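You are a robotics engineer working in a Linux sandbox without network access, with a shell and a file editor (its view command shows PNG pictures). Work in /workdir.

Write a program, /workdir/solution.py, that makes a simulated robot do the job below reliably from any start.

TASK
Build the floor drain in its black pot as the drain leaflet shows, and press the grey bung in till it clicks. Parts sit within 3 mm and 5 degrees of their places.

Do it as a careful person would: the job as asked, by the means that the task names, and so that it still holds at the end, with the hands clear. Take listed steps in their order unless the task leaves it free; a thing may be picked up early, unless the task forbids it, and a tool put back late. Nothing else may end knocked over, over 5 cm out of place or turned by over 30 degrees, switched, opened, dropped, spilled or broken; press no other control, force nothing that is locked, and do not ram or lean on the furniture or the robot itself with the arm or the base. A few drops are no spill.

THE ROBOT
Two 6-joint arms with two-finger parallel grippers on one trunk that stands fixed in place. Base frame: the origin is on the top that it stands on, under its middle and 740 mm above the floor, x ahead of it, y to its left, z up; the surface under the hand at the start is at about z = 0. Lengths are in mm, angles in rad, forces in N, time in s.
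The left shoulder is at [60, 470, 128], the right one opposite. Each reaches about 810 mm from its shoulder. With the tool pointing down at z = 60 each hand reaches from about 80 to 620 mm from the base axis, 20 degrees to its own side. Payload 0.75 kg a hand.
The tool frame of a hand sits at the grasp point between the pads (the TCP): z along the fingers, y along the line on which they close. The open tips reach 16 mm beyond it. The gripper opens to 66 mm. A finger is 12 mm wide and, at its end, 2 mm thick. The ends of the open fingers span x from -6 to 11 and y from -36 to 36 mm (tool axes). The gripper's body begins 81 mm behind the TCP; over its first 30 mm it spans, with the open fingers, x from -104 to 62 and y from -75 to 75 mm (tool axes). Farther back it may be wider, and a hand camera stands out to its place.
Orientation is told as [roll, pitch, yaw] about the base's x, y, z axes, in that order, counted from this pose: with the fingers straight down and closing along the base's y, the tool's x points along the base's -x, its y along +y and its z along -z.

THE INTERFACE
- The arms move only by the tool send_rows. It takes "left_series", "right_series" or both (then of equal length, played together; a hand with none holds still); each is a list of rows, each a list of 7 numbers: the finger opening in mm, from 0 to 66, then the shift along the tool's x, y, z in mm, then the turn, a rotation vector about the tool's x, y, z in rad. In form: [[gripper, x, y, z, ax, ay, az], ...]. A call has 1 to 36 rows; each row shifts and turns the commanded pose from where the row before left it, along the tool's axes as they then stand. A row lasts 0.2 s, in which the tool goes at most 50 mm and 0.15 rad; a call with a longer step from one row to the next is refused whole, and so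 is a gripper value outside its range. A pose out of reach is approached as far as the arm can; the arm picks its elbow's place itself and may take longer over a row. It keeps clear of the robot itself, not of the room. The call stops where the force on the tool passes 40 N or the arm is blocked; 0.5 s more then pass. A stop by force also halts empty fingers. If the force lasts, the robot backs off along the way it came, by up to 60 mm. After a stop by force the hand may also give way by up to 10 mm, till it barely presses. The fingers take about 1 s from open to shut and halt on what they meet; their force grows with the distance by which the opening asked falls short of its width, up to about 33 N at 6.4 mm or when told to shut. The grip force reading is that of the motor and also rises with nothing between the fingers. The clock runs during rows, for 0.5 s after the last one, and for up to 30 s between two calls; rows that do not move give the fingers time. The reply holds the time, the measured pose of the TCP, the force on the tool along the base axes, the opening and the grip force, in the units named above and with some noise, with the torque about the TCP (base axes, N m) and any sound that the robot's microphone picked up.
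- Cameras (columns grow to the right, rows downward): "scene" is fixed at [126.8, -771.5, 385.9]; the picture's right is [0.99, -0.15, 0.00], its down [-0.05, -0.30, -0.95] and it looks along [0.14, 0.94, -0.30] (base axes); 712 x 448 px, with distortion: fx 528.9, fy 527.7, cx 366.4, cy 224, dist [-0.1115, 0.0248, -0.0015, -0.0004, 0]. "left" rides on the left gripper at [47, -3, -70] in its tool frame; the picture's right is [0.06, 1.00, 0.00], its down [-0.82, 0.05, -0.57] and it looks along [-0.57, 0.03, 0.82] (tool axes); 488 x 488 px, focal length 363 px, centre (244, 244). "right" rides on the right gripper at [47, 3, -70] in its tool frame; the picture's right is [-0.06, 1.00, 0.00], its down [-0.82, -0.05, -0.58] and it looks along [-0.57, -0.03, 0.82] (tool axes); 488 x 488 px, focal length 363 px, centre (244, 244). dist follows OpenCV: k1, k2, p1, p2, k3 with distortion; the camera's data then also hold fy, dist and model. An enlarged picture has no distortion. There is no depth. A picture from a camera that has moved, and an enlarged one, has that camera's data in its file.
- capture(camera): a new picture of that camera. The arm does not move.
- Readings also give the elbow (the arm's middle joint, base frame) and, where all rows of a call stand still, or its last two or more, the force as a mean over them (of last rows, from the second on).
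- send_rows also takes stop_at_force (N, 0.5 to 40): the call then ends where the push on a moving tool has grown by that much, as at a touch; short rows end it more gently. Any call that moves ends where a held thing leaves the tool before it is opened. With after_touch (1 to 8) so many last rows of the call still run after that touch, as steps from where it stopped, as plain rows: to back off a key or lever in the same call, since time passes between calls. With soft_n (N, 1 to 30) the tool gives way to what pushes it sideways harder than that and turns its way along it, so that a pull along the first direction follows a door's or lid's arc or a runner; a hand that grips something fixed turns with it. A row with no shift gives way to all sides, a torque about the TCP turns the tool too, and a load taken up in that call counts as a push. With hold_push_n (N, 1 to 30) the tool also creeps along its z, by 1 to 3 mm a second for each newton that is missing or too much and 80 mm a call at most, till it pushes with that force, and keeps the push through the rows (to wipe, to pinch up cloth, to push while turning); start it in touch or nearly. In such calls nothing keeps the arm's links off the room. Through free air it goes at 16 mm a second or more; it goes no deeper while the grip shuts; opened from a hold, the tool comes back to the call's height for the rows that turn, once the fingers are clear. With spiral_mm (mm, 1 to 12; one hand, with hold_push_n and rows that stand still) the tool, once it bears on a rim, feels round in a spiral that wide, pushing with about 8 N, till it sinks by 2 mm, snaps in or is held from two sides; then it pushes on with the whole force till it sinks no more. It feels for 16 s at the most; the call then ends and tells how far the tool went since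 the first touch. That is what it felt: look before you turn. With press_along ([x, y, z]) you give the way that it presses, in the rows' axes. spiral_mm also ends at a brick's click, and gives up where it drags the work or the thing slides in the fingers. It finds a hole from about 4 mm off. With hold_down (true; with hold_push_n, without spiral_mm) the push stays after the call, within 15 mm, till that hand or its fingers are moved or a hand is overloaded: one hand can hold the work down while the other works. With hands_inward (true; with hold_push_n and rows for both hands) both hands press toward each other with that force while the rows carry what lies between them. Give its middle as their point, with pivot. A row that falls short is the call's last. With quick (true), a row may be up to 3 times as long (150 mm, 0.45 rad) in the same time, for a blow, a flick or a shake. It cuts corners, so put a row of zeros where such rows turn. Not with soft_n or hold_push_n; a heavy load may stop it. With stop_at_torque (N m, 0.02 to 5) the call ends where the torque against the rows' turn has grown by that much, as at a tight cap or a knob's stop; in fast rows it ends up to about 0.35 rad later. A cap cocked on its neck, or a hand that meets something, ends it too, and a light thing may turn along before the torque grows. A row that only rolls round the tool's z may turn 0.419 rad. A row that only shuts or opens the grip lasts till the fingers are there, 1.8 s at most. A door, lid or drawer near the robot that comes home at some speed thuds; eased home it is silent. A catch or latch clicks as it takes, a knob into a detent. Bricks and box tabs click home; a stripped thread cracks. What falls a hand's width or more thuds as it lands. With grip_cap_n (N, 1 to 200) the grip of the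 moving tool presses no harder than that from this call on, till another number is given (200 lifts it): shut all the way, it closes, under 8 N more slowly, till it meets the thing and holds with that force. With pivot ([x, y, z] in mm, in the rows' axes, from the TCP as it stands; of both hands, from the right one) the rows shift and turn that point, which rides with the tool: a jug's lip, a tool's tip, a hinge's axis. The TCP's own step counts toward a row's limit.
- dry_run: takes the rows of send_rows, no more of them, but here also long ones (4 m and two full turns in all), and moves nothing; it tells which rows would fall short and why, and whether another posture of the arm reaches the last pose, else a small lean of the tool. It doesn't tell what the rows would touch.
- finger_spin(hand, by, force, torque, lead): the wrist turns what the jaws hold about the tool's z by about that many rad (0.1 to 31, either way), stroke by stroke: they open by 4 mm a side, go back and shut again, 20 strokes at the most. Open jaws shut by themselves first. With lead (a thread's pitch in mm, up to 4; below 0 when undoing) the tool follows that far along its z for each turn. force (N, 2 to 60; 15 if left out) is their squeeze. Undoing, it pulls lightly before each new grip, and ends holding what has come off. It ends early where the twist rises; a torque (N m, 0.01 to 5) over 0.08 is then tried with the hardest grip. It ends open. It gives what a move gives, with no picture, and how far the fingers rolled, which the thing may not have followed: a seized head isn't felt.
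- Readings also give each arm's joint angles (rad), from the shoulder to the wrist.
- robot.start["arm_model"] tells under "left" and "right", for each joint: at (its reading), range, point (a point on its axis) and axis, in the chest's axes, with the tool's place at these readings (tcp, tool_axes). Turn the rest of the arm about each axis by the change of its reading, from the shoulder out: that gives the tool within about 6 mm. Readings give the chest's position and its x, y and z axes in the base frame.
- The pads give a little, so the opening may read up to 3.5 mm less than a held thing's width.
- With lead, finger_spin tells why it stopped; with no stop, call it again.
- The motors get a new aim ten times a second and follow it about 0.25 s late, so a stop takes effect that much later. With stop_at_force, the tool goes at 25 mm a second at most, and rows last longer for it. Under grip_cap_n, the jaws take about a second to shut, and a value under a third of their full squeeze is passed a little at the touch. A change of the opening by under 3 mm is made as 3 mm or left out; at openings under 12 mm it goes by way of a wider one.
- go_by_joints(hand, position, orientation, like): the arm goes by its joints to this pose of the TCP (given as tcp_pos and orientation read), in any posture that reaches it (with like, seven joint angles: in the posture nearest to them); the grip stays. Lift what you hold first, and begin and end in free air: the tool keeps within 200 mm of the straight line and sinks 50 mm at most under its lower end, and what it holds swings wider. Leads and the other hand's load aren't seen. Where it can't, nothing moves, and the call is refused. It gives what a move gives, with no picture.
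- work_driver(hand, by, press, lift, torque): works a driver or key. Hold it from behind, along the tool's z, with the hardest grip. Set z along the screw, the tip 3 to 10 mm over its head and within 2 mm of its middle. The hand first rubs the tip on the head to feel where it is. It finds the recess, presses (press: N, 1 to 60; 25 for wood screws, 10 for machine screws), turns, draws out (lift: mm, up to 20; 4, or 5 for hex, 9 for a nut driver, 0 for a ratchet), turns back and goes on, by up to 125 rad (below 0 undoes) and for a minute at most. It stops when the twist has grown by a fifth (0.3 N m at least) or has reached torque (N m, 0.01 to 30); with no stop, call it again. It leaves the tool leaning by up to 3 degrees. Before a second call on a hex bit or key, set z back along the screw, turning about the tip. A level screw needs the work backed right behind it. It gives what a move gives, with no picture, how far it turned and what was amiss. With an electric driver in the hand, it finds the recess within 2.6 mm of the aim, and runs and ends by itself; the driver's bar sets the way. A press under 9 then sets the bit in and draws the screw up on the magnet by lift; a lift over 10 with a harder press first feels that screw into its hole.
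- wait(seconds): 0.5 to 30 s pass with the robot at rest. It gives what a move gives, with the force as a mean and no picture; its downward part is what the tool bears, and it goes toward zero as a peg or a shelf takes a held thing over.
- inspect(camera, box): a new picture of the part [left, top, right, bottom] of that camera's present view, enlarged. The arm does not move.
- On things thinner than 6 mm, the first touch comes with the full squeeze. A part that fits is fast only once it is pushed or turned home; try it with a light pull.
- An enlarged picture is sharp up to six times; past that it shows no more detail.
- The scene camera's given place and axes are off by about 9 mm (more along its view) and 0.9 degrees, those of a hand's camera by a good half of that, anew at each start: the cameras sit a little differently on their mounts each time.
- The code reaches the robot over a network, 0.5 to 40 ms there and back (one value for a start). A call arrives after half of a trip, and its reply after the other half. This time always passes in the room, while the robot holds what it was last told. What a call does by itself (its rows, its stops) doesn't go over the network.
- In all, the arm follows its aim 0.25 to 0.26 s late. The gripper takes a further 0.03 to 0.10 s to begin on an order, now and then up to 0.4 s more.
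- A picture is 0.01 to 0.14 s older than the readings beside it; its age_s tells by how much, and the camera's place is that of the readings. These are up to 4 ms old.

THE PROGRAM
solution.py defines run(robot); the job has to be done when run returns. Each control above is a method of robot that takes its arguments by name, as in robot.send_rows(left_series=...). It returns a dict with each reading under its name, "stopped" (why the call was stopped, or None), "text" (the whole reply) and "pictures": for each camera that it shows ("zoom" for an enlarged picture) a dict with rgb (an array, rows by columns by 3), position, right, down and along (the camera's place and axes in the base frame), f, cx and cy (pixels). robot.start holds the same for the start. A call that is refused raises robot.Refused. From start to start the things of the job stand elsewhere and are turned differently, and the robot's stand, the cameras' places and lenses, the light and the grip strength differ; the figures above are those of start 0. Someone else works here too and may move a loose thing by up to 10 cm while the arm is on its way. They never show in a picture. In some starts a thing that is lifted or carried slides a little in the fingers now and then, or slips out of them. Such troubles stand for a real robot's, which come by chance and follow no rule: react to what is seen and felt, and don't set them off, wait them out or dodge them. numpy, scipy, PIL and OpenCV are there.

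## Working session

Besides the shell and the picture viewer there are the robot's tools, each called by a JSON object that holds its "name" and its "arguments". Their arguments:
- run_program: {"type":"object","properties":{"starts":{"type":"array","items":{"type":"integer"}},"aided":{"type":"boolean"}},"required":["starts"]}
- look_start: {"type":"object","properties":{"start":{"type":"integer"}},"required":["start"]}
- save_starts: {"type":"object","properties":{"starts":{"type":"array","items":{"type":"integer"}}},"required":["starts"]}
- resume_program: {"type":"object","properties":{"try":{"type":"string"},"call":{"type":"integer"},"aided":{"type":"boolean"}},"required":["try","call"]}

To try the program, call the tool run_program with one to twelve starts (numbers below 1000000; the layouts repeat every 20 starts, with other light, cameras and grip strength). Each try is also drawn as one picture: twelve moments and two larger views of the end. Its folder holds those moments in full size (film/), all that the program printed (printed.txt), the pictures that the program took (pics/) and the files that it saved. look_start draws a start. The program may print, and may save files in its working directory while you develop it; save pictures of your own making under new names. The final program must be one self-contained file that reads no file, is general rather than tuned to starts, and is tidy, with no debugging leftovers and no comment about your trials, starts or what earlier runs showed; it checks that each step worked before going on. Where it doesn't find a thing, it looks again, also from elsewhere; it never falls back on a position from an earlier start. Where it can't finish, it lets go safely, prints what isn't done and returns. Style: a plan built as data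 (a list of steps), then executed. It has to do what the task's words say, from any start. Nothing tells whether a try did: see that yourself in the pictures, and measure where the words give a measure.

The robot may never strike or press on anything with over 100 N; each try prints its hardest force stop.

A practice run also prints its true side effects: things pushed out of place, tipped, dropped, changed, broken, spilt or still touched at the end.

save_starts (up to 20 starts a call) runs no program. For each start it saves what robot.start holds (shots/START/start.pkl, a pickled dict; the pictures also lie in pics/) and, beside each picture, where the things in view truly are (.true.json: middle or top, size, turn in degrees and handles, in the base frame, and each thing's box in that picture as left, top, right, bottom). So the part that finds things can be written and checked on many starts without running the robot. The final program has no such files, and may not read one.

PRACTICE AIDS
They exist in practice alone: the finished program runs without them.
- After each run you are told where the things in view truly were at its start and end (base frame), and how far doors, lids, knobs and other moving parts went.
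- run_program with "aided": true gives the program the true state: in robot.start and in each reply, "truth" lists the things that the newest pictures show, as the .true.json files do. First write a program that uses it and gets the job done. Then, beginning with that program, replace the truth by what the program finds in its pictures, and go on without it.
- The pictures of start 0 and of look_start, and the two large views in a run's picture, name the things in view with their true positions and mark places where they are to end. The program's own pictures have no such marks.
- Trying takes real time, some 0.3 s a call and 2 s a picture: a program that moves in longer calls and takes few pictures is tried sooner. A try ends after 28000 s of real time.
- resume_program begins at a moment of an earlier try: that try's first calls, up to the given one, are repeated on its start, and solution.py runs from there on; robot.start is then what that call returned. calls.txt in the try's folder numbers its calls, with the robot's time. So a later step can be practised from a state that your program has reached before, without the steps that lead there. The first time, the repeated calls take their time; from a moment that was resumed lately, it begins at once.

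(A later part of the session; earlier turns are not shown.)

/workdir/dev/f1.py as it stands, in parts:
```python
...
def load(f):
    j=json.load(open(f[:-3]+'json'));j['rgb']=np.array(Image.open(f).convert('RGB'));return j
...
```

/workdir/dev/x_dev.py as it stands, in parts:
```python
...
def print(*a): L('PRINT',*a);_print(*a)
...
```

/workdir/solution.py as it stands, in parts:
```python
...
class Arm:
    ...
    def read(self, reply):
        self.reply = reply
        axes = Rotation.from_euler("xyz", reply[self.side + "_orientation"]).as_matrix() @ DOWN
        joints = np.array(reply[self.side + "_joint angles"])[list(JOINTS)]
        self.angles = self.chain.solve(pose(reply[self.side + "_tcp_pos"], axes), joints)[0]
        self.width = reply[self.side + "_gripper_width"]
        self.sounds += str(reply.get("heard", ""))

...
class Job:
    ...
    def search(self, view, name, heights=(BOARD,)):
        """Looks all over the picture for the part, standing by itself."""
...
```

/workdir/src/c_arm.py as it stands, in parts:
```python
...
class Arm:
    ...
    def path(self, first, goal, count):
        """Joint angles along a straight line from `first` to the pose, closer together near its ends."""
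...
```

```bash
cd /workdir && sed -n 270,520p src/e_job.py
```

```text
                    return arm, grip
        del self.places[step.part]
        raise Trouble("it is out of reach")

    def seat(self, step):
        base = upright(self.places[step.base])
        return shifted(base, UP * (self.places["pot"][2, 3] + step.seat - base[2, 3]))

    # ------------------------------------------------ taking a part

    def find_again(self, step, around):
        """Looks for a part that has been moved or has fallen: near that point, in its seat, then everywhere."""
        name, point, views = step.part, np.r_[around[:2], BOARD + 20], []
        for swing in (0, 0.6, -0.6):
            views.append(self.view_of(self.active, point, 300, 0.35, self.active.azimuth(point) + swing))
            if views[-1] and self.confirm(name, self.search(views[-1], name)):
                return
        if any(view and self.confirm(name, self.search_fallen(view, name, around)) for view in views):
            return
        view, fit = self.look_at_seat(step, shifted(self.seat(step), UP * step.entry / 2), 16, 0.25)
        if self.believable(view, name, fit, share=0.2):
            self.places[name] = fit.place
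            return
        self.survey(self.arms, [name])
        if name not in self.places:
            raise Trouble("it is nowhere to be seen")

    def pick(self, step, arm, grip):
        """Takes the part, after one look from the side and one from just above it."""
        name, shape, place = step.part, SHAPES[step.part], self.places[step.part]
        azimuth = heading((place @ grip)[:3, :3] @ DOWN)
        view = self.view_of(arm, apply(place, UP * shape.height / 2), 210, 0.4, azimuth, 0.2, SWINGS)
        fit = view and self.track(view, name, place, 16, (10, 0.1), self.others(name), tilted=TILTS.get(name, 0))
        if not view or not self.believable(view, name, fit, share=0.2):
            del self.places[name]
            raise Trouble("it is no longer where it was seen")
        self.places[name] = place = fit.place
        hand, above = levelled(place) @ grip, place[:3, 2] * (shape.height - step.tips + 6)
        self.travel(arm, shifted(hand, above + 16 * place[:3, 2]))
        del self.places[name]
        fit = self.track(arm.look(), name, place, 5, (1.5, 0.02), self.others(name))
        if fit.score < 0.3:
            raise Trouble("it is no longer where it was seen")
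        hand = shifted(hand, apply(fit.place, UP * step.tips) - apply(place, UP * step.tips))
        arm.set_fingers(step.width + step.play)
        arm.settle(shifted(hand, above), TIPS, 1.0, 2.5)
        try:
            arm.move(hand, 4, stop_at_force=14)
            arm.settle(hand, TIPS, 1.4, 1.2)
        except Trouble:
            if length((hand - arm.hand)[:3, 3]) > 4.5:  # any nearer, and the tips have merely touched down
                raise
        arm.set_fingers(0, step.squeeze)
        self.check_grip(step, arm)
        self.taken_from = hand @ inverse(grip)
        self.held = inverse(arm.hand) @ self.taken_from
        arm.move(shifted(arm.hand, UP * 45), 8)

    def check_grip(self, step, arm):
        if not step.fills(arm.width):
            raise Trouble("it is not in the fingers")

    def look_in_hand(self, step, arm):
        """Follows the part as it slides in the fingers. One that is held by its wall is mostly out of sight."""
        self.check_grip(step, arm)
        view = arm.look()
        hand = view.camera @ arm.fingers
        fit = self.track(view, step.part, hand @ self.held, 6, (2.5, 0.01) if step.wall else (3, 0.06))
        if fit.score < 0.5:
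            rival = self.track(view, step.part, hand @ self.held, 12, (6, 0.15), tilted=0.25)
            fit = rival if rival.score > max(fit.score + 0.2, 0.55) else fit
        if fit.score > 0.33:
            self.held = inverse(hand) @ fit.place

    # ------------------------------------------------ fitting it

    def put_in(self, step, arm):
        """Carries the held part to its seat, works it in and lets it go."""
        self.look_in_hand(step, arm)
        seat = self.best_seat(step, arm, inverse(self.held))[1]
        self.travel(arm, shifted(seat, UP * (step.entry + 14)) @ inverse(self.held), step.part)
        self.look_in_hand(step, arm)
        arm.sounds = ""
        self.insert(step, arm, seat)
        if step.snaps:
            self.press(arm)
        arm.push(8)  # takes the sideways strain off the hand, so that it doesn't jump when it lets go
        if not step.wall:
            self.centre(step, arm)
        self.release(step, arm, seat)

    def has_entered(self, step, place, seat):
        """Is all of the part's foot below the rim of its opening?"""
        highest = place[2, 3] + SHAPES[step.part].radius * np.sin(tilt(place))
        return highest - seat[2, 3] < max(step.entry - 1.5, 2.2)

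    def insert(self, step, arm, seat):
        """Tries the opening at the seat and then beside it, toward where the part has dipped in."""
        aside = np.zeros(3)
        for angle in 2.4 * np.arange(5):
            place = self.try_opening(step, arm, shifted(seat, aside))
            if self.has_entered(step, place, seat):
                break
            dip = SHAPES[step.part].radius * place[:3, 2] * (1, 1, 0)
            if step.wall or length(dip) < 0.6:
                aside = 1.8 * np.array([np.cos(angle), np.sin(angle), 0])
            else:
                aside = (place - seat)[:3, 3] * (1, 1, 0) + 1.3 * unit(dip)
        else:
            raise Trouble("it does not go in")
        rest = place[2, 3] - seat[2, 3] - step.short
        if rest > 2 and not step.snaps:
            arm.move(shifted(upright(place), -UP * (rest + 1)) @ inverse(self.held), 3, learn=False)

    def try_opening(self, step, arm, seat):
        """Rests the part lightly on its opening and rubs it round in small circles. Returns its pose."""
        hover = shifted(seat, UP * (step.entry + 3)) @ inverse(self.held)
        if (arm.hand @ self.held)[2, 3] < seat[2, 3] + step.entry + 5:
            arm.move(shifted(arm.hand, UP * 14), 5, learn=False)
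        arm.move(hover, 4)
        arm.settle(hover, self.held[:3, 3])
        arm.sink((arm.hand @ self.held)[2, 3] - seat[2, 3] - step.entry + 5)
        for radius in (1.5, 2.2, 3.0, None):
            self.look_in_hand(step, arm)
            place = arm.hand @ self.held
            if radius is None or self.has_entered(step, place, seat):
                return place
            arm.rub(self.held[:3, 3], 0.7 * (seat - place)[:2, 3], [radius] * 12, step.wiggle)

    def press(self, arm):
        """Presses harder and harder till it clicks, and once more so that it lies flat."""
        with suppress(Trouble):
            for force in range(14, 56, 5):
                arm.push(force)
                if "snap" in arm.sounds:
                    arm.push(force)
                if "snap" in arm.sounds or arm.reply[arm.side + "_wrist_force"][2] > 33:
                    break
        self.clicked = "snap" in arm.sounds

    def centre(self, step, arm):
        """Spirals the seated part in to the pot's axis, so that the play of the seats doesn't add up."""
        for _ in range(5):
            self.look_in_hand(step, arm)
            miss = (self.places["pot"] - arm.hand @ self.held)[:2, 3]
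            if length(miss) < 0.7:
                break
            arm.rub(self.held[:3, 3], miss, np.linspace(1.6, 0.2, 15))

    def release(self, step, arm, place=None):
        """Opens the fingers bit by bit as they rise: tips that rest on a part would drag it along."""
        self.held = None
        if step.width > 12 and step.fills(arm.width):
            arm.set_fingers(arm.width + 3.5)
            arm.sink(-4)
        arm.set_fingers(step.width + step.play)
        if place is not None:
            self.places[step.part] = place
        arm.move(shifted(arm.hand, UP * max(10, self.ceiling() + 20 - apply(arm.hand, TIPS)[2])), 8, learn=False)
        arm.set_fingers(OPEN)

    def look_at_seat(self, step, guess, reach, tilted=0.0):
        middle = apply(guess, UP * SHAPES[step.part].height / 2)
        for arm in [self.active] + self.arms:
            view = self.view_of(arm, middle, 180, 0.45, arm.azimuth(middle), 0.15, SWINGS)
            if view:
                return view, self.track(view, step.part, guess, reach, (6, 0.06 + tilted / 2),
                                        self.others(step.part, self.built), tilted=tilted)
        raise Trouble("the camera can't get to its seat")

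    def check(self, step):
        """Looks at the part in its seat, and raises Trouble unless it is home."""
        view, fit = self.look_at_seat(step, self.places[step.part], 8)
        if fit.score < 0.5:
            del self.places[step.part]
            raise Trouble("it is not to be seen in its seat")
        self.places[step.part] = fit.place
        if "frame" in self.built and "grate" not in self.built + [step.part]:
            self.follow_frame(view, step.part)
        if not self.is_home(step):
            raise Trouble("it is not home")

    def follow_frame(self, view, inset):
        """The frame shifts and turns a little while parts are worked into it."""
        old = self.places["frame"]
        fit = self.track(view, "frame", old, 4, (1.5, 0.002), self.others("frame", self.built + [inset]))
        shift = (fit.place - old)[:3, 3]
        if fit.score > 0.45 and fit.count > 150 and abs(shift[2]) < 2:
            self.places["frame"] = shifted(upright(fit.place), -UP * shift[2])

    def is_home(self, step):
        shape, place, seat = SHAPES[step.part], self.places[step.part], self.seat(step)
        miss = (place - seat)[:3, 3]
        level = 2 * shape.radius * np.sin(tilt(place)) < np.clip(0.55 * step.entry, 1.8, 3)
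        square = not shape.period or abs(wrap(heading(place) - heading(seat), shape.period)) < 0.05
        low = -4.5 < miss[2] < 2.4 or step.snaps and self.clicked
        return level and square and low and length(miss[:2]) < 3.5

    def let_go(self, step):
        """After a mishap: sets down what is still held where it was taken from, and gets the hand clear."""
        arm, place = self.active, None
        if arm.opening == OPEN:
            return
        arm.send([], rest=4)
        if self.held is not None and step.fills(arm.width):
            place, hand = self.taken_from, self.taken_from @ inverse(self.held)
            self.travel(arm, shifted(hand, 12 * UP), step.part)
            arm.settle(shifted(hand, 6 * UP), TIPS, 1.0, 2.5)
            arm.move(hand, 3, learn=False)
        self.release(step, arm, place)

    def install(self, step):
        """Brings the part home, starting anew from wherever a mishap leaves it."""
        around = self.places.get(step.part, self.places["pot"])[:3, 3]
        for _ in range(ATTEMPTS):
            try:
                self.let_go(step)
                if step.part not in self.places:
                    self.find_again(step, around)
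                around = self.places[step.part][:3, 3]
                if not self.is_home(step):
                    arm, grip = self.choose(step)
                    self.pick(step, arm, grip)
                    self.put_in(step, arm)
                    around = self.places[step.part][:3, 3]
                self.check(step)
                self.built.append(step.part)
                return
            except Trouble as trouble:
                print(f"The {step.part}: {trouble}.")
                if self.held is not None:
                    around = (self.active.hand @ self.held)[:3, 3]
        self.let_go(step)
        raise Trouble(f"the {step.part} could not be fitted")


def run(robot):
    job = Job(robot)
    try:
        job.prepare()
        for step in PLAN:
            job.install(step)
    except Trouble as trouble:
        print(f"Giving up: {trouble}.")
    try:
        job.use(None)
    except Trouble as trouble:
        print(f"The arm could not be parked: {trouble}.")
    missing = [step.part for step in PLAN if step.part not in job.built]
    print("Not fitted: " + ", ".join(missing) if missing else "The drain is built and its bung has clicked in.")
```

```bash
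cd /workdir && (python -m pyflakes solution.py 2>&1 | head); python - <<'E'
import ast,re
s=open('solution.py').read()
t=ast.parse(s)
names=[n.name for n in ast.walk(t) if isinstance(n,(ast.FunctionDef,ast.ClassDef))]
names+=[x.id for n in t.body if isinstance(n,ast.Assign) for x in n.targets if isinstance(x,ast.Name)]
print([n for n in names if len(re.findall(r'\b'+n+r'\b',s))<2])
print([l for l in s.splitlines() if re.search(r'open\(|truth|imwrite|pickle|start \d',l)])
E
cp solution.py dev/final_v1.py; ls; ls runs 2>/dev/null | tail -5
```

```text
python3.13: No module named pyflakes
['run', '__post_init__']
[]
cal1.pkl
dev
mk.sh
pics
runs
shots
solution.py
src
start0
tab.py
v
026_start57
026_start58
026_start59
026_start60
026_start61
```

{"name": "run_program", "arguments": {"starts": [62,63,64,65,66,67,68,69,70,71]}}

```text
start 62: the program ran to its end; ended at 609 s after 397 calls; force stops 0; side effects: none; picture: runs/027_start62/film.png
truly, at the start (base frame, mm): trap cup middle [203.0, 30.0, 33.0], turned 120.0 degrees; rubber collar middle [198.0, 167.0, 18.0], turned -34.0 degrees; square frame middle [384.0, 140.0, 28.0], turned -61.0 degrees; dip tube middle [255.0, -185.0, 40.0], turned -90.0 degrees; hair basket middle [245.0, -310.0, 19.0], turned -90.0 degrees; steel grate middle [415.0, -195.0, 26.0], turned -90.0 degrees; hose bung middle [483.0, -327.0, 25.0], turned -145.0 degrees; drain pot middle [329.0, -50.0, 40.0], turned -90.0 degrees; drain board middle [340.0, -50.0, 13.0], turned -90.0 degrees; drain leaflet middle [619.0, 18.0, 133.0], turned -90.0 degrees; microfibre cloth middle [409.0, -533.0, 20.0], its own corners [[382.0, -433.0, 3.0], [389.0, -573.0, 2.0], [377.0, -626.0, 27.0], [500.0, -421.0, 2.0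]], 31% lying open
truly, at the end (base frame, mm): trap cup middle [311.0, -50.0, 38.0], turned 99.0 degrees; square frame middle [309.0, -49.0, 74.0], turned 1.0 degrees; dip tube middle [309.0, -48.0, 57.0], turned -82.0 degrees; hair basket middle [310.0, -49.0, 76.0], turned -61.0 degrees; steel grate middle [309.0, -49.0, 96.0], turned 1.0 degrees; hose bung middle [309.0, -49.0, 109.0], turned -94.0 degrees; microfibre cloth middle [409.0, -533.0, 20.0], its own corners [[382.0, -433.0, 3.0], [389.0, -573.0, 2.0], [377.0, -626.0, 27.0], [500.0, -421.0, 2.0]], 31% lying open; drain pot middle [329.0, -50.0, 40.0], turned -90.0 degrees; drain board middle [340.0, -50.0, 13.0], turned -90.0 degrees
The drain is built and its bung has clicked in.

start 63: the program ran to its end; ended at 579 s after 385 calls; force stops 0; side effects: none; picture: runs/027_start63/film.png
truly, at the start (base frame, mm): trap cup middle [99.0, 118.0, 33.0], turned 16.0 degrees; rubber collar middle [90.0, 258.0, 18.0], turned -70.0 degrees; square frame middle [320.0, 200.0, 28.0], turned -90.0 degrees; dip tube middle [155.0, -135.0, 40.0], turned -90.0 degrees; hair basket middle [145.0, -260.0, 19.0], turned -90.0 degrees; steel grate middle [280.0, -161.0, 26.0], turned -3.0 degrees; hose bung middle [304.0, -280.0, 25.0], turned 104.0 degrees; drain leaflet middle [510.0, 0.0, 133.0], turned -90.0 degrees; drain pot middle [229.0, 0.0, 40.0], turned -90.0 degrees; drain board middle [240.0, 0.0, 13.0], turned -90.0 degrees; microfibre cloth middle [309.0, -483.0, 20.0], its own corners [[282.0, -383.0, 3.0], [289.0, -523.0, 2.0], [277.0, -576.0, 27.0], [400.0, -371.0, 2.0]], 31% lying open
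truly, at the end (base frame, mm): trap cup middle [210.0, 1.0, 38.0], turned 36.0 degrees; square frame middle [209.0, 1.0, 74.0], turned -90.0 degrees; dip tube middle [209.0, 1.0, 57.0], turned -90.0 degrees; hair basket middle [209.0, 1.0, 76.0], turned -71.0 degrees; steel grate middle [209.0, 1.0, 96.0], turned 0.0 degrees; hose bung middle [209.0, 1.0, 109.0], turned 133.0 degrees; microfibre cloth middle [309.0, -483.0, 20.0], its own corners [[282.0, -383.0, 3.0], [289.0, -523.0, 2.0], [277.0, -576.0, 27.0], [400.0, -371.0, 2.0]], 31% lying open; drain pot middle [229.0, 0.0, 40.0], turned -90.0 degrees
The drain is built and its bung has clicked in.

start 64: the program ran to its end; ended at 603 s after 393 calls; force stops 0; side effects: none; picture: runs/027_start64/film.png
truly, at the start (base frame, mm): trap cup middle [193.0, 151.0, 33.0], turned 26.0 degrees; rubber collar middle [222.0, 314.0, 18.0], turned -95.0 degrees; square frame middle [420.0, 250.0, 28.0], turned -90.0 degrees; dip tube middle [255.0, -85.0, 40.0], turned -90.0 degrees; hair basket middle [245.0, -210.0, 19.0], turned -90.0 degrees; steel grate middle [415.0, -95.0, 26.0], turned -90.0 degrees; hose bung middle [334.0, -235.0, 25.0], turned 87.0 degrees; drain pot middle [329.0, 50.0, 40.0], turned -90.0 degrees; drain board middle [340.0, 50.0, 13.0], turned -90.0 degrees; drain leaflet middle [618.0, -13.0, 133.0], turned -91.0 degrees; microfibre cloth middle [409.0, -433.0, 20.0], its own corners [[382.0, -333.0, 3.0], [389.0, -473.0, 2.0], [377.0, -526.0, 27.0], [500.0, -321.0, 2.0]], 31% lying open
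truly, at the end (base frame, mm): trap cup middle [309.0, 50.0, 38.0], turned 25.0 degrees; square frame middle [309.0, 50.0, 74.0], turned 180.0 degrees; dip tube middle [309.0, 51.0, 57.0], turned -80.0 degrees; steel grate middle [309.0, 51.0, 96.0], turned -90.0 degrees; hose bung middle [309.0, 51.0, 109.0], turned 113.0 degrees; microfibre cloth middle [409.0, -433.0, 20.0], its own corners [[382.0, -333.0, 3.0], [389.0, -473.0, 2.0], [377.0, -526.0, 27.0], [500.0, -321.0, 2.0]], 31% lying open; drain pot middle [329.0, 50.0, 40.0], turned -90.0 degrees; drain board middle [340.0, 50.0, 13.0], turned -90.0 degrees
The basket: it is no longer where it was seen.
The grate: stopped in row 6 (right hand): the held thing left the tool; the commanded pose is now the measured one.
The drain is built and its bung has clicked in.

start 65: the program ran to its end; ended at 577 s after 376 calls; force stops 0; side effects: none; picture: runs/027_start65/film.png
truly, at the start (base frame, mm): trap cup middle [137.0, 118.0, 33.0], turned -177.0 degrees; rubber collar middle [159.0, 257.0, 18.0], turned -158.0 degrees; square frame middle [370.0, 250.0, 28.0], turned -90.0 degrees; dip tube middle [205.0, -85.0, 40.0], turned -90.0 degrees; hair basket middle [195.0, -210.0, 19.0], turned -90.0 degrees; steel grate middle [365.0, -95.0, 26.0], turned -90.0 degrees; hose bung middle [368.0, -227.0, 25.0], turned 46.0 degrees; drain pot middle [279.0, 50.0, 40.0], turned -90.0 degrees; drain board middle [290.0, 50.0, 13.0], turned -90.0 degrees; drain leaflet middle [565.0, 44.0, 133.0], turned -89.0 degrees; microfibre cloth middle [359.0, -433.0, 20.0], its own corners [[332.0, -333.0, 3.0], [339.0, -473.0, 2.0], [327.0, -526.0, 27.0], [450.0, -321.0, 2.0]], 31%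 lying open
truly, at the end (base frame, mm): trap cup middle [260.0, 50.0, 38.0], turned -158.0 degrees; square frame middle [260.0, 50.0, 74.0], turned -179.0 degrees; dip tube middle [260.0, 50.0, 57.0], turned -100.0 degrees; hair basket middle [260.0, 51.0, 76.0], turned -60.0 degrees; steel grate middle [260.0, 51.0, 96.0], turned -89.0 degrees; hose bung middle [260.0, 51.0, 109.0], turned 87.0 degrees; microfibre cloth middle [359.0, -433.0, 20.0], its own corners [[332.0, -333.0, 3.0], [339.0, -473.0, 2.0], [327.0, -526.0, 27.0], [450.0, -321.0, 2.0]], 31% lying open; drain pot middle [279.0, 50.0, 40.0], turned -90.0 degrees; drain board middle [290.0, 50.0, 13.0], turned -90.0 degrees
The drain is built and its bung has clicked in.

start 66: the program ran to its end; ended at 632 s after 419 calls; force stops 0; side effects: none; picture: runs/027_start66/film.png
truly, at the start (base frame, mm): trap cup middle [223.0, 229.0, 33.0], turned -124.0 degrees; rubber collar middle [232.0, 355.0, 18.0], turned 9.0 degrees; square frame middle [370.0, 250.0, 28.0], turned -90.0 degrees; dip tube middle [205.0, -85.0, 40.0], turned -90.0 degrees; hair basket middle [195.0, -210.0, 19.0], turned -90.0 degrees; steel grate middle [365.0, -95.0, 26.0], turned -90.0 degrees; hose bung middle [309.0, -238.0, 25.0], turned 175.0 degrees; drain pot middle [279.0, 50.0, 40.0], turned -90.0 degrees; drain board middle [290.0, 50.0, 13.0], turned -90.0 degrees; drain leaflet middle [560.0, 50.0, 133.0], turned -90.0 degrees; microfibre cloth middle [359.0, -433.0, 20.0], its own corners [[332.0, -333.0, 3.0], [339.0, -473.0, 2.0], [327.0, -526.0, 27.0], [450.0, -321.0, 2.0]], 31% lying open
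truly, at the end (base frame, mm): trap cup middle [260.0, 51.0, 38.0], turned -124.0 degrees; square frame middle [260.0, 51.0, 74.0], turned -179.0 degrees; dip tube middle [261.0, 50.0, 57.0], turned -77.0 degrees; hair basket middle [260.0, 49.0, 76.0], turned -77.0 degrees; steel grate middle [261.0, 51.0, 96.0], turned -89.0 degrees; hose bung middle [261.0, 51.0, 109.0], turned -142.0 degrees; microfibre cloth middle [359.0, -433.0, 20.0], its own corners [[332.0, -333.0, 3.0], [339.0, -473.0, 2.0], [327.0, -526.0, 27.0], [450.0, -321.0, 2.0]], 31% lying open; drain pot middle [279.0, 50.0, 40.0], turned -90.0 degrees; drain board middle [290.0, 50.0, 13.0], turned -90.0 degrees
The grate: stopped in row 4 (right hand): the held thing left the tool; the commanded pose is now the measured one.
The grate: stopped in row 8 (right hand): the held thing left the tool; the commanded pose is now the measured one.
The drain is built and its bung has clicked in.

start 67: the program ran to its end; ended at 570 s after 365 calls; force stops 0; side effects: none; picture: runs/027_start67/film.png
truly, at the start (base frame, mm): trap cup middle [155.0, 116.0, 33.0], turned -46.0 degrees; rubber collar middle [108.0, 286.0, 15.0], turned -95.0 degrees; square frame middle [321.0, 212.0, 28.0], turned 88.0 degrees; dip tube middle [205.0, -85.0, 40.0], turned -90.0 degrees; hair basket middle [195.0, -210.0, 19.0], turned -90.0 degrees; steel grate middle [365.0, -95.0, 26.0], turned -90.0 degrees; hose bung middle [367.0, -231.0, 25.0], turned 77.0 degrees; drain pot middle [279.0, 50.0, 40.0], turned -90.0 degrees; drain board middle [290.0, 50.0, 13.0], turned -90.0 degrees; drain leaflet middle [560.0, 50.0, 133.0], turned -90.0 degrees; microfibre cloth middle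 [359.0, -433.0, 20.0], its own corners [[332.0, -333.0, 3.0], [339.0, -473.0, 2.0], [327.0, -526.0, 27.0], [450.0, -321.0, 2.0]], 31% lying open
truly, at the end (base frame, mm): trap cup middle [260.0, 50.0, 38.0], turned -26.0 degrees; square frame middle [261.0, 49.0, 74.0], turned 90.0 degrees; dip tube middle [261.0, 50.0, 57.0], turned -81.0 degrees; steel grate middle [260.0, 50.0, 96.0], turned -90.0 degrees; hose bung middle [260.0, 50.0, 109.0], turned 117.0 degrees; microfibre cloth middle [359.0, -433.0, 20.0], its own corners [[332.0, -333.0, 3.0], [339.0, -473.0, 2.0], [327.0, -526.0, 27.0], [450.0, -321.0, 2.0]], 31% lying open; drain pot middle [279.0, 50.0, 40.0], turned -90.0 degrees; drain board middle [290.0, 50.0, 13.0], turned -90.0 degrees
The drain is built and its bung has clicked in.

start 68: the program ran to its end; ended at 656 s after 414 calls; force stops 0; side effects: none; picture: runs/027_start68/film.png
truly, at the start (base frame, mm): trap cup middle [84.0, 138.0, 33.0], turned 13.0 degrees; rubber collar middle [78.0, 266.0, 17.0], turned -17.0 degrees; square frame middle [258.0, 143.0, 28.0], turned -6.0 degrees; dip tube middle [155.0, -135.0, 40.0], turned -90.0 degrees; hair basket middle [145.0, -260.0, 19.0], turned -90.0 degrees; steel grate middle [315.0, -145.0, 26.0], turned -90.0 degrees; hose bung middle [288.0, -254.0, 25.0], turned -84.0 degrees; drain leaflet middle [510.0, 0.0, 133.0], turned -90.0 degrees; drain pot middle [229.0, 0.0, 40.0], turned -90.0 degrees; drain board middle [240.0, 0.0, 13.0], turned -90.0 degrees; microfibre cloth middle [309.0, -483.0, 20.0], its own corners [[282.0, -383.0, 3.0], [289.0, -523.0, 2.0], [277.0, -576.0, 27.0], [400.0, -371.0, 2.0]], 31% lying open
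truly, at the end (base frame, mm): trap cup middle [209.0, 0.0, 38.0], turned 14.0 degrees; square frame middle [209.0, 0.0, 74.0], turned 91.0 degrees; dip tube middle [209.0, -1.0, 57.0], turned -78.0 degrees; hair basket middle [209.0, -1.0, 76.0], turned -77.0 degrees; steel grate middle [209.0, 0.0, 96.0], turned -90.0 degrees; hose bung middle [209.0, 0.0, 109.0], turned -63.0 degrees; microfibre cloth middle [309.0, -483.0, 20.0], its own corners [[282.0, -383.0, 3.0], [289.0, -523.0, 2.0], [277.0, -576.0, 27.0], [400.0, -371.0, 2.0]], 31% lying open; drain pot middle [229.0, 0.0, 40.0], turned -90.0 degrees
The frame: stopped in row 12 (left hand): the held thing left the tool; the commanded pose is now the measured one.
The drain is built and its bung has clicked in.

start 69: the program ran to its end; ended at 568 s after 382 calls; force stops 0; side effects: none; picture: runs/027_start69/film.png
truly, at the start (base frame, mm): trap cup middle [201.0, 207.0, 33.0], turned -64.0 degrees; rubber collar middle [169.0, 321.0, 18.0], turned 73.0 degrees; square frame middle [320.0, 200.0, 28.0], turned -90.0 degrees; dip tube middle [155.0, -135.0, 40.0], turned -90.0 degrees; hair basket middle [145.0, -260.0, 19.0], turned -90.0 degrees; steel grate middle [315.0, -145.0, 26.0], turned -90.0 degrees; hose bung middle [364.0, -289.0, 25.0], turned 40.0 degrees; drain leaflet middle [510.0, 0.0, 133.0], turned -90.0 degrees; drain pot middle [229.0, 0.0, 40.0], turned -90.0 degrees; drain board middle [240.0, 0.0, 13.0], turned -90.0 degrees; microfibre cloth middle [309.0, -483.0, 20.0], its own corners [[282.0, -383.0, 3.0], [289.0, -523.0, 2.0], [277.0, -576.0, 27.0], [400.0, -371.0, 2.0]], 31% lying open
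truly, at the end (base frame, mm): trap cup middle [210.0, 1.0, 38.0], turned -84.0 degrees; square frame middle [210.0, 1.0, 74.0], turned -90.0 degrees; dip tube middle [209.0, 0.0, 57.0], turned -110.0 degrees; hair basket middle [210.0, 0.0, 76.0], turned -89.0 degrees; steel grate middle [209.0, 1.0, 96.0], turned -90.0 degrees; hose bung middle [209.0, 1.0, 109.0], turned 76.0 degrees; microfibre cloth middle [309.0, -483.0, 20.0], its own corners [[282.0, -383.0, 3.0], [289.0, -523.0, 2.0], [277.0, -576.0, 27.0], [400.0, -371.0, 2.0]], 31% lying open; drain pot middle [229.0, 0.0, 40.0], turned -90.0 degrees
The drain is built and its bung has clicked in.

start 70: the program ran to its end; ended at 638 s after 419 calls; force stops 0; side effects: none; picture: runs/027_start70/film.png
truly, at the start (base frame, mm): trap cup middle [118.0, 78.0, 29.0], turned -32.0 degrees; rubber collar middle [227.0, 394.0, 16.0], turned -78.0 degrees; square frame middle [288.0, 215.0, 28.0], turned 116.0 degrees; dip tube middle [205.0, -85.0, 40.0], turned -90.0 degrees; hair basket middle [195.0, -210.0, 19.0], turned -90.0 degrees; steel grate middle [365.0, -95.0, 26.0], turned -90.0 degrees; hose bung middle [411.0, -224.0, 25.0], turned 25.0 degrees; drain pot middle [279.0, 50.0, 40.0], turned -90.0 degrees; drain board middle [290.0, 50.0, 13.0], turned -90.0 degrees; drain leaflet middle [566.0, 53.0, 133.0], turned -90.0 degrees; microfibre cloth middle [359.0, -433.0, 20.0], its own corners [[332.0, -333.0, 3.0], [339.0, -473.0, 2.0], [327.0, -526.0, 27.0], [450.0, -321.0, 2.0]], 31% lying open
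truly, at the end (base frame, mm): trap cup middle [260.0, 49.0, 38.0], turned 90.0 degrees; square frame middle [261.0, 50.0, 74.0], turned 90.0 degrees; dip tube middle [261.0, 49.0, 57.0], turned -90.0 degrees; steel grate middle [261.0, 50.0, 96.0], turned -90.0 degrees; hose bung middle [261.0, 50.0, 109.0], turned 125.0 degrees; microfibre cloth middle [359.0, -433.0, 20.0], its own corners [[332.0, -333.0, 3.0], [339.0, -473.0, 2.0], [327.0, -526.0, 27.0], [450.0, -321.0, 2.0]], 31% lying open; drain pot middle [279.0, 50.0, 40.0], turned -90.0 degrees; drain board middle [290.0, 50.0, 13.0], turned -90.0 degrees
The collar: it is not to be seen in its seat.
The drain is built and its bung has clicked in.

start 71: the program ran to its end; ended at 589 s after 382 calls; force stops 0; side effects: none; picture: runs/027_start71/film.png
truly, at the start (base frame, mm): rubber collar middle [209.0, 192.0, 18.0], turned 160.0 degrees; square frame middle [420.0, 200.0, 28.0], turned -90.0 degrees; dip tube middle [255.0, -135.0, 40.0], turned -90.0 degrees; hair basket middle [245.0, -260.0, 19.0], turned -90.0 degrees; steel grate middle [415.0, -145.0, 26.0], turned -90.0 degrees; hose bung middle [439.0, -271.0, 25.0], turned 121.0 degrees; drain pot middle [329.0, 0.0, 40.0], turned -90.0 degrees; drain board middle [340.0, 0.0, 13.0], turned -90.0 degrees; drain leaflet middle [610.0, 0.0, 133.0], turned -90.0 degrees; microfibre cloth middle [409.0, -483.0, 20.0], its own corners [[382.0, -383.0, 3.0], [389.0, -523.0, 2.0], [377.0, -576.0, 27.0], [500.0, -371.0, 2.0]], 31% lying open
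truly, at the end (base frame, mm): trap cup middle [310.0, 0.0, 38.0], turned -172.0 degrees; square frame middle [309.0, -1.0, 74.0], turned -89.0 degrees; dip tube middle [310.0, -1.0, 57.0], turned -67.0 degrees; hair basket middle [310.0, 0.0, 76.0], turned -88.0 degrees; steel grate middle [310.0, 0.0, 96.0], turned -89.0 degrees; hose bung middle [310.0, 0.0, 109.0], turned 142.0 degrees; microfibre cloth middle [409.0, -483.0, 20.0], its own corners [[382.0, -383.0, 3.0], [389.0, -523.0, 2.0], [377.0, -576.0, 27.0], [500.0, -371.0, 2.0]], 31% lying open; drain pot middle [329.0, 0.0, 40.0], turned -90.0 degrees
The frame: it is no longer where it was seen.
The drain is built and its bung has clicked in.
```

```bash
cd /workdir && cmp solution.py dev/final_v1.py && echo same; ls runs/027_start70 runs/027_start70/film; ls runs/027_start70/pics | wc -l; cat runs/027_start70/printed.txt; head -5 runs/027_start70/calls.txt; cat dev/ends.py | head -40
```

```text
same
runs/027_start70:
calls.txt
film
film.png
pics
printed.txt
solution.py

runs/027_start70/film:
00_0s.png
01_23s.png
02_57s.png
03_85s.png
04_114s.png
05_149s.png
06_201s.png
07_255s.png
08_323s.png
09_406s.png
10_536s.png
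11_638s.png
198
The collar: it is not to be seen in its seat.
The drain is built and its bung has clicked in.
1 0.8 s go_by_joints
2 5.1 s send_rows
3 5.8 s go_by_joints
4 10.2 s send_rows
5 10.2 s dry_run
import sys;sys.path.insert(0,'/workdir/dev')
from util import *
AX=[(310,0),(310,0),(310,-50),(210,0),(310,50),(260,50),(260,50),(260,50),(210,0),(210,0),(260,50),(310,0),(260,50),(210,0),(310,0),(310,0),(310,0),(260,50),(260,50),(310,0)]
for d in sorted(sum([glob.glob('/workdir/runs/'+a) for a in sys.argv[1:]],[])):
    if not os.path.exists(d+'/shots.pkl'): continue
    S=[s for s in pickle.load(open(d+'/shots.pkl','rb')) if s['who']!='lead' and s['truth']];ax=np.array(AX[int(d.split('start')[1])%20]);o=''
    for n in('cup','frame','tube','basket','grate','bung'):
        q=[s for s in S if s['name']==n and s['who']=='look_at_seat']
        if q: t=q[-1]['truth'];o+=' %s %2d,%2d'%(n[:3],*(t['centre'][:2]-ax))+(' t%d'%t['tilt'] if t['tilt'] else '')
    print(d[-11:].replace('_start',':'),o)
```

View /workdir/runs/027_start70/film.png

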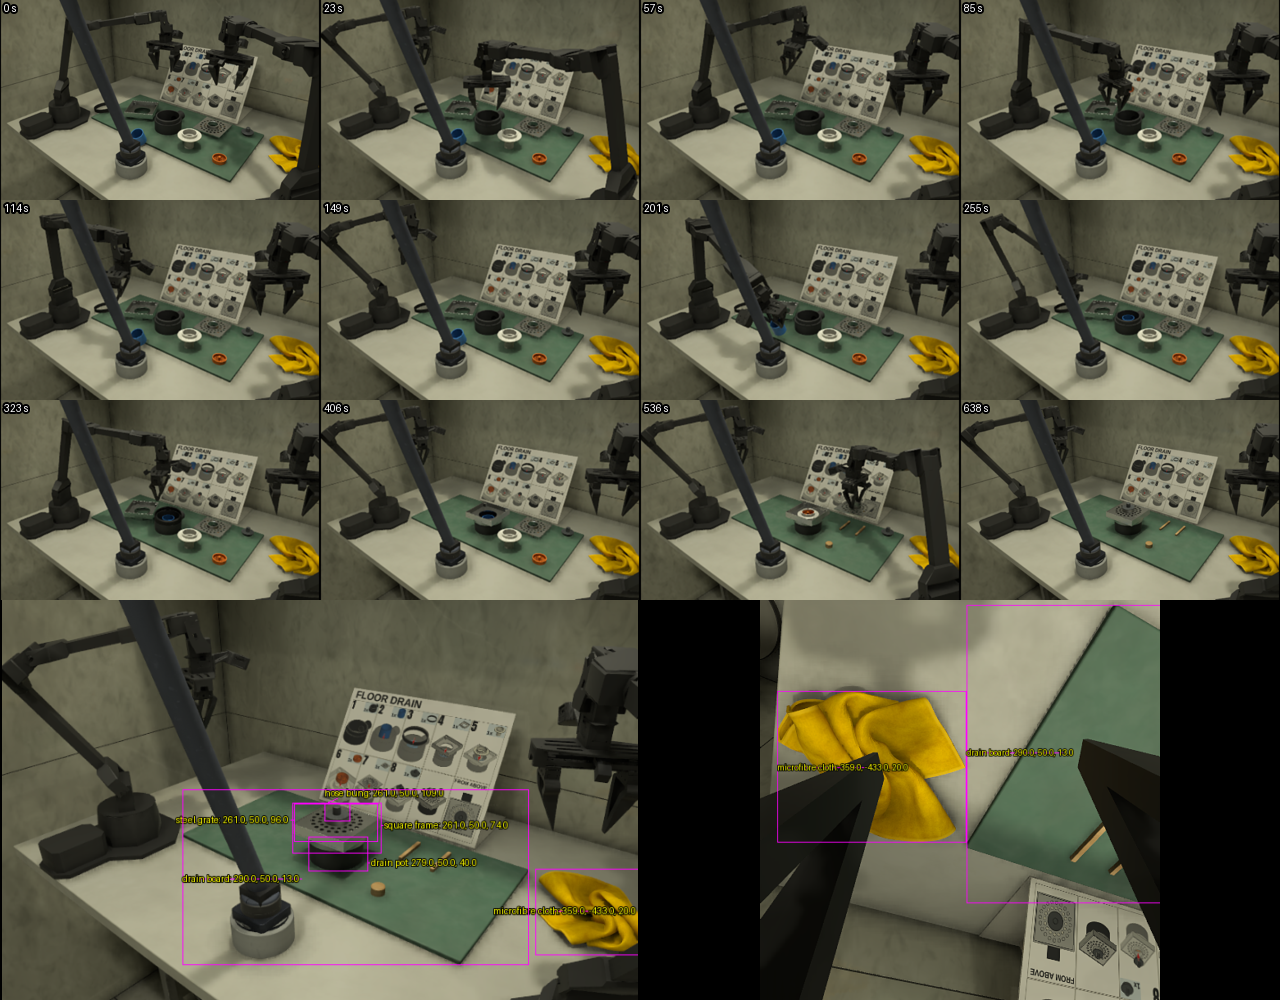

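```bash
cd /workdir && ls runs/027_start70/pics | sed -n '1,8p;100,106p'; cat runs/027_start70/pics/$(ls runs/027_start70/pics | grep json | sed -n 50p) | head -c 600; echo; cat > dev/seats.py <<'E'
import sys,glob,json,os,numpy as np,cv2
AX=[(310,0),(310,0),(310,-50),(210,0),(310,50),(260,50),(260,50),(260,50),(210,0),(210,0),(260,50),(310,0),(260,50),(210,0),(310,0),(310,0),(310,0),(260,50),(260,50),(310,0)]
rows=[]
for d in sorted(glob.glob('/workdir/runs/'+sys.argv[1])):
    ax=np.array(AX[int(d.split('start')[1])%20]);tiles=[]
    for j in sorted(glob.glob(d+'/pics/*.json')):
        c=json.load(open(j))
        if 'scene' in j or 'position' not in c: continue
        p=np.array(c['position']);a=np.array(c['along']);r=np.array(c['right']);dn=np.array(c['down'])
        m=np.r_[ax,70.]-p
        dist=np.linalg.norm(m)
        u,v=c['cx']+c['f']*(m@r)/(m@a),c['cy']+c['f']*(m@dn)/(m@a)
        if 150<dist<232 and abs(u-244)<50 and 120<v<290 and int(os.path.basename(j)[:3])>int(sys.argv[3]):
            im=cv2.imread(j[:-4]+'png');im=cv2.resize(im[30:380,70:420],(150,150),interpolation=cv2.INTER_AREA)
            im=(255*(im/255.)**0.7).astype(np.uint8)
            cv2.putText(im,d[-2:]+':'+os.path.basename(j)[:3],(2,12),0,0.4,(0,255,255),1);tiles.append(im)
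    tiles=tiles[-10:];tiles=[np.zeros((150,150,3),np.uint8)]*(10-len(tiles))+tiles
    rows.append(np.hstack(tiles))
cv2.imwrite(sys.argv[2],np.vstack(rows))
E
python dev/seats.py '027_*' v/seats027.png 20
```

```text
000_left.json
000_left.png
000_right.json
000_right.png
000_scene.json
000_scene.png
009_right.json
009_right.png
219_left.png
222_left.json
222_left.png
226_left.json
226_left.png
230_left.json
230_left.png
{"position": [213.1, 143.8, 314.1], "right": [0.8898, 0.4562, 0.0078], "down": [0.4298, -0.844, 0.3209], "along": [0.1529, -0.2821, -0.9471], "f": 362.8, "cx": 244.0, "cy": 244.0, "age_s": 0.047}
```

View /workdir/v/seats027.png

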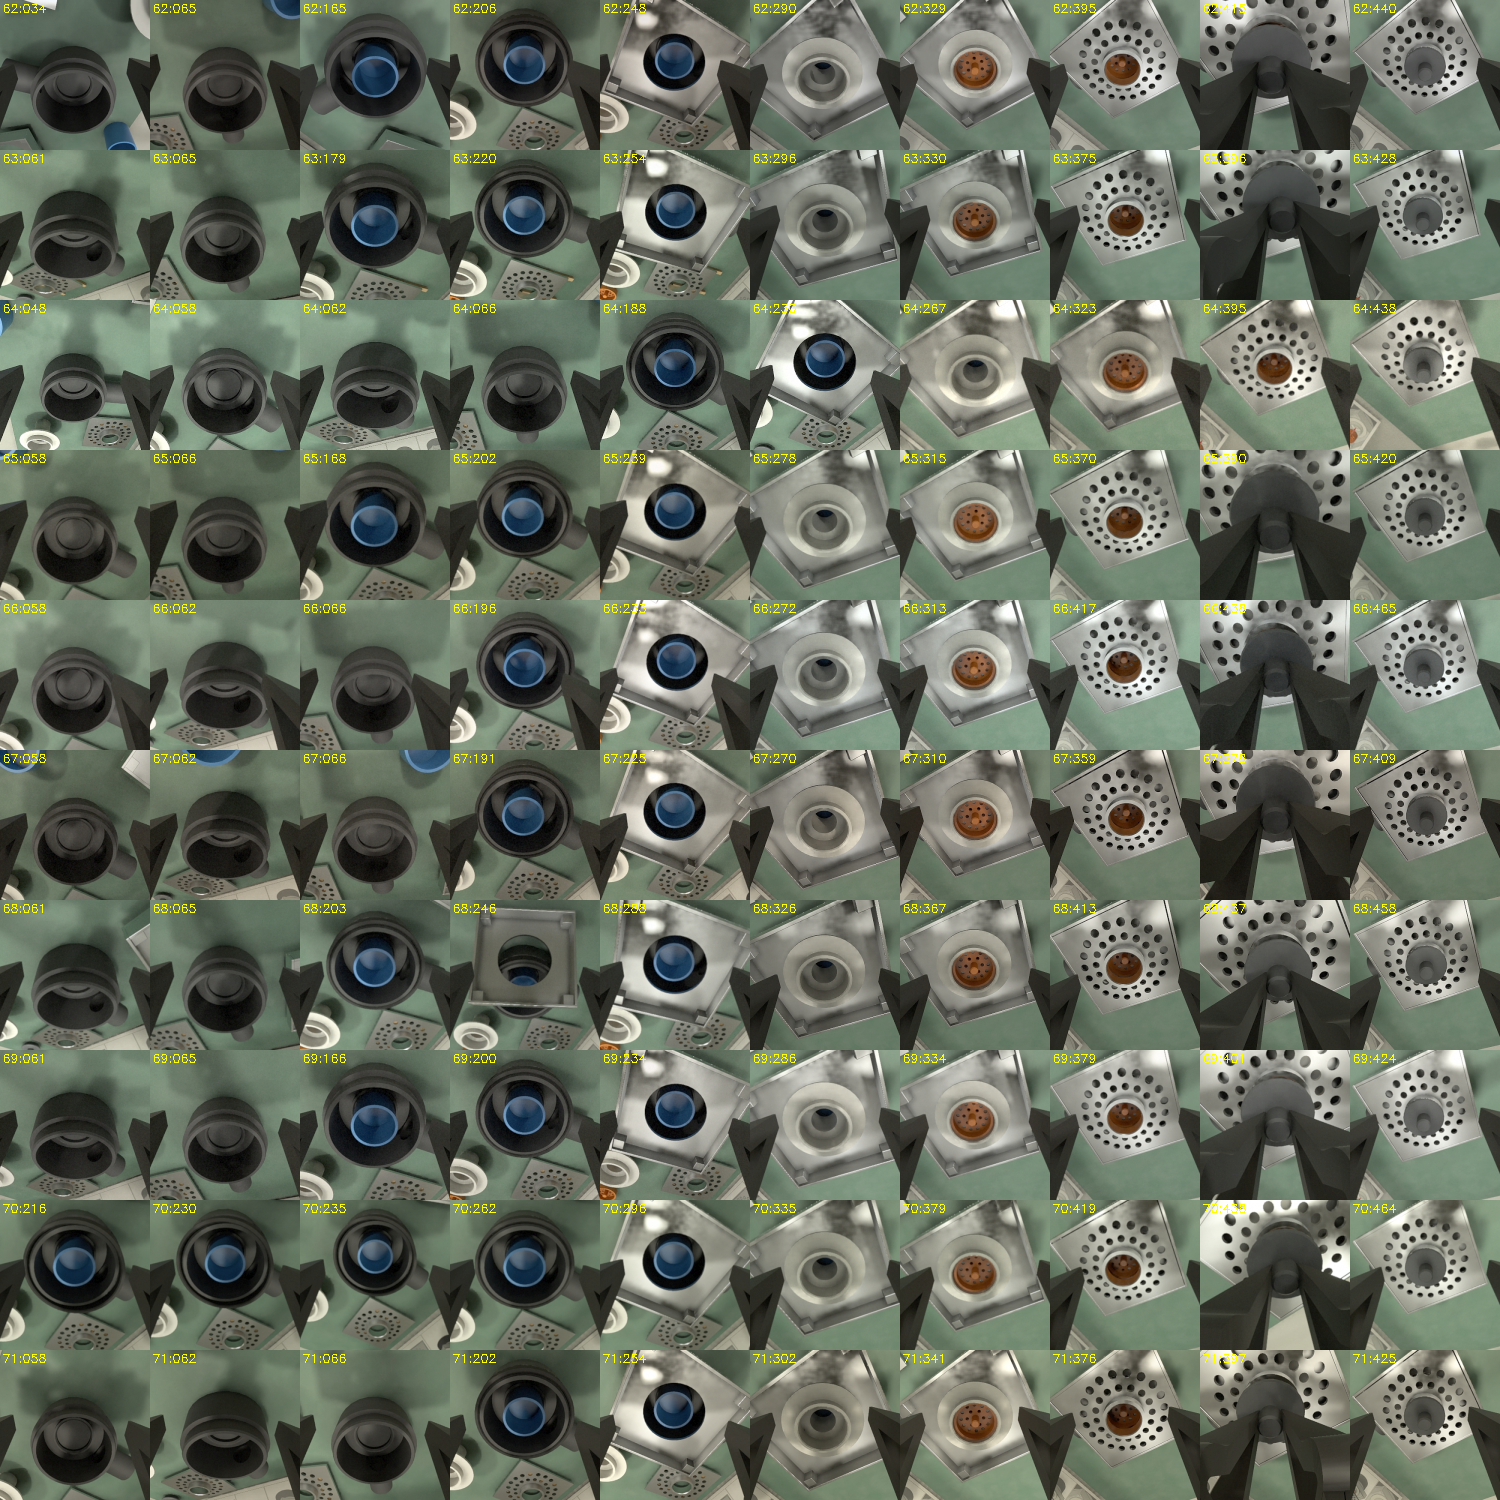

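```bash
cd /workdir && cat > dev/strip.py <<'E'
import sys,glob,os,numpy as np,cv2
rows=[]
for spec in sys.argv[2:]:
    run,a,b=spec.split(':');tiles=[]
    for f in sorted(glob.glob('/workdir/runs/%s/pics/*.png'%run)):
        n=int(os.path.basename(f)[:3])
        if int(a)<=n<=int(b):
            im=cv2.resize(cv2.imread(f),(185,185),interpolation=cv2.INTER_AREA);im=(255*(im/255.)**0.75).astype(np.uint8)
            cv2.putText(im,run[-2:]+':%d'%n,(2,12),0,0.45,(0,255,255),1);tiles.append(im)
    while tiles:
        t,tiles=tiles[:8],tiles[8:]
        rows.append(np.hstack(t+[np.zeros((185,185,3),np.uint8)]*(8-len(t))))
cv2.imwrite(sys.argv[1],np.vstack(rows))
E
python dev/strip.py v/s027.png 027_start64:270:296 027_start64:325:360 027_start66:315:385 027_start68:205:250 027_start71:204:228; python -c "
import cv2;print(cv2.imread('/workdir/v/s027.png').shape)"
```

```text
(1295, 1480, 3)
```

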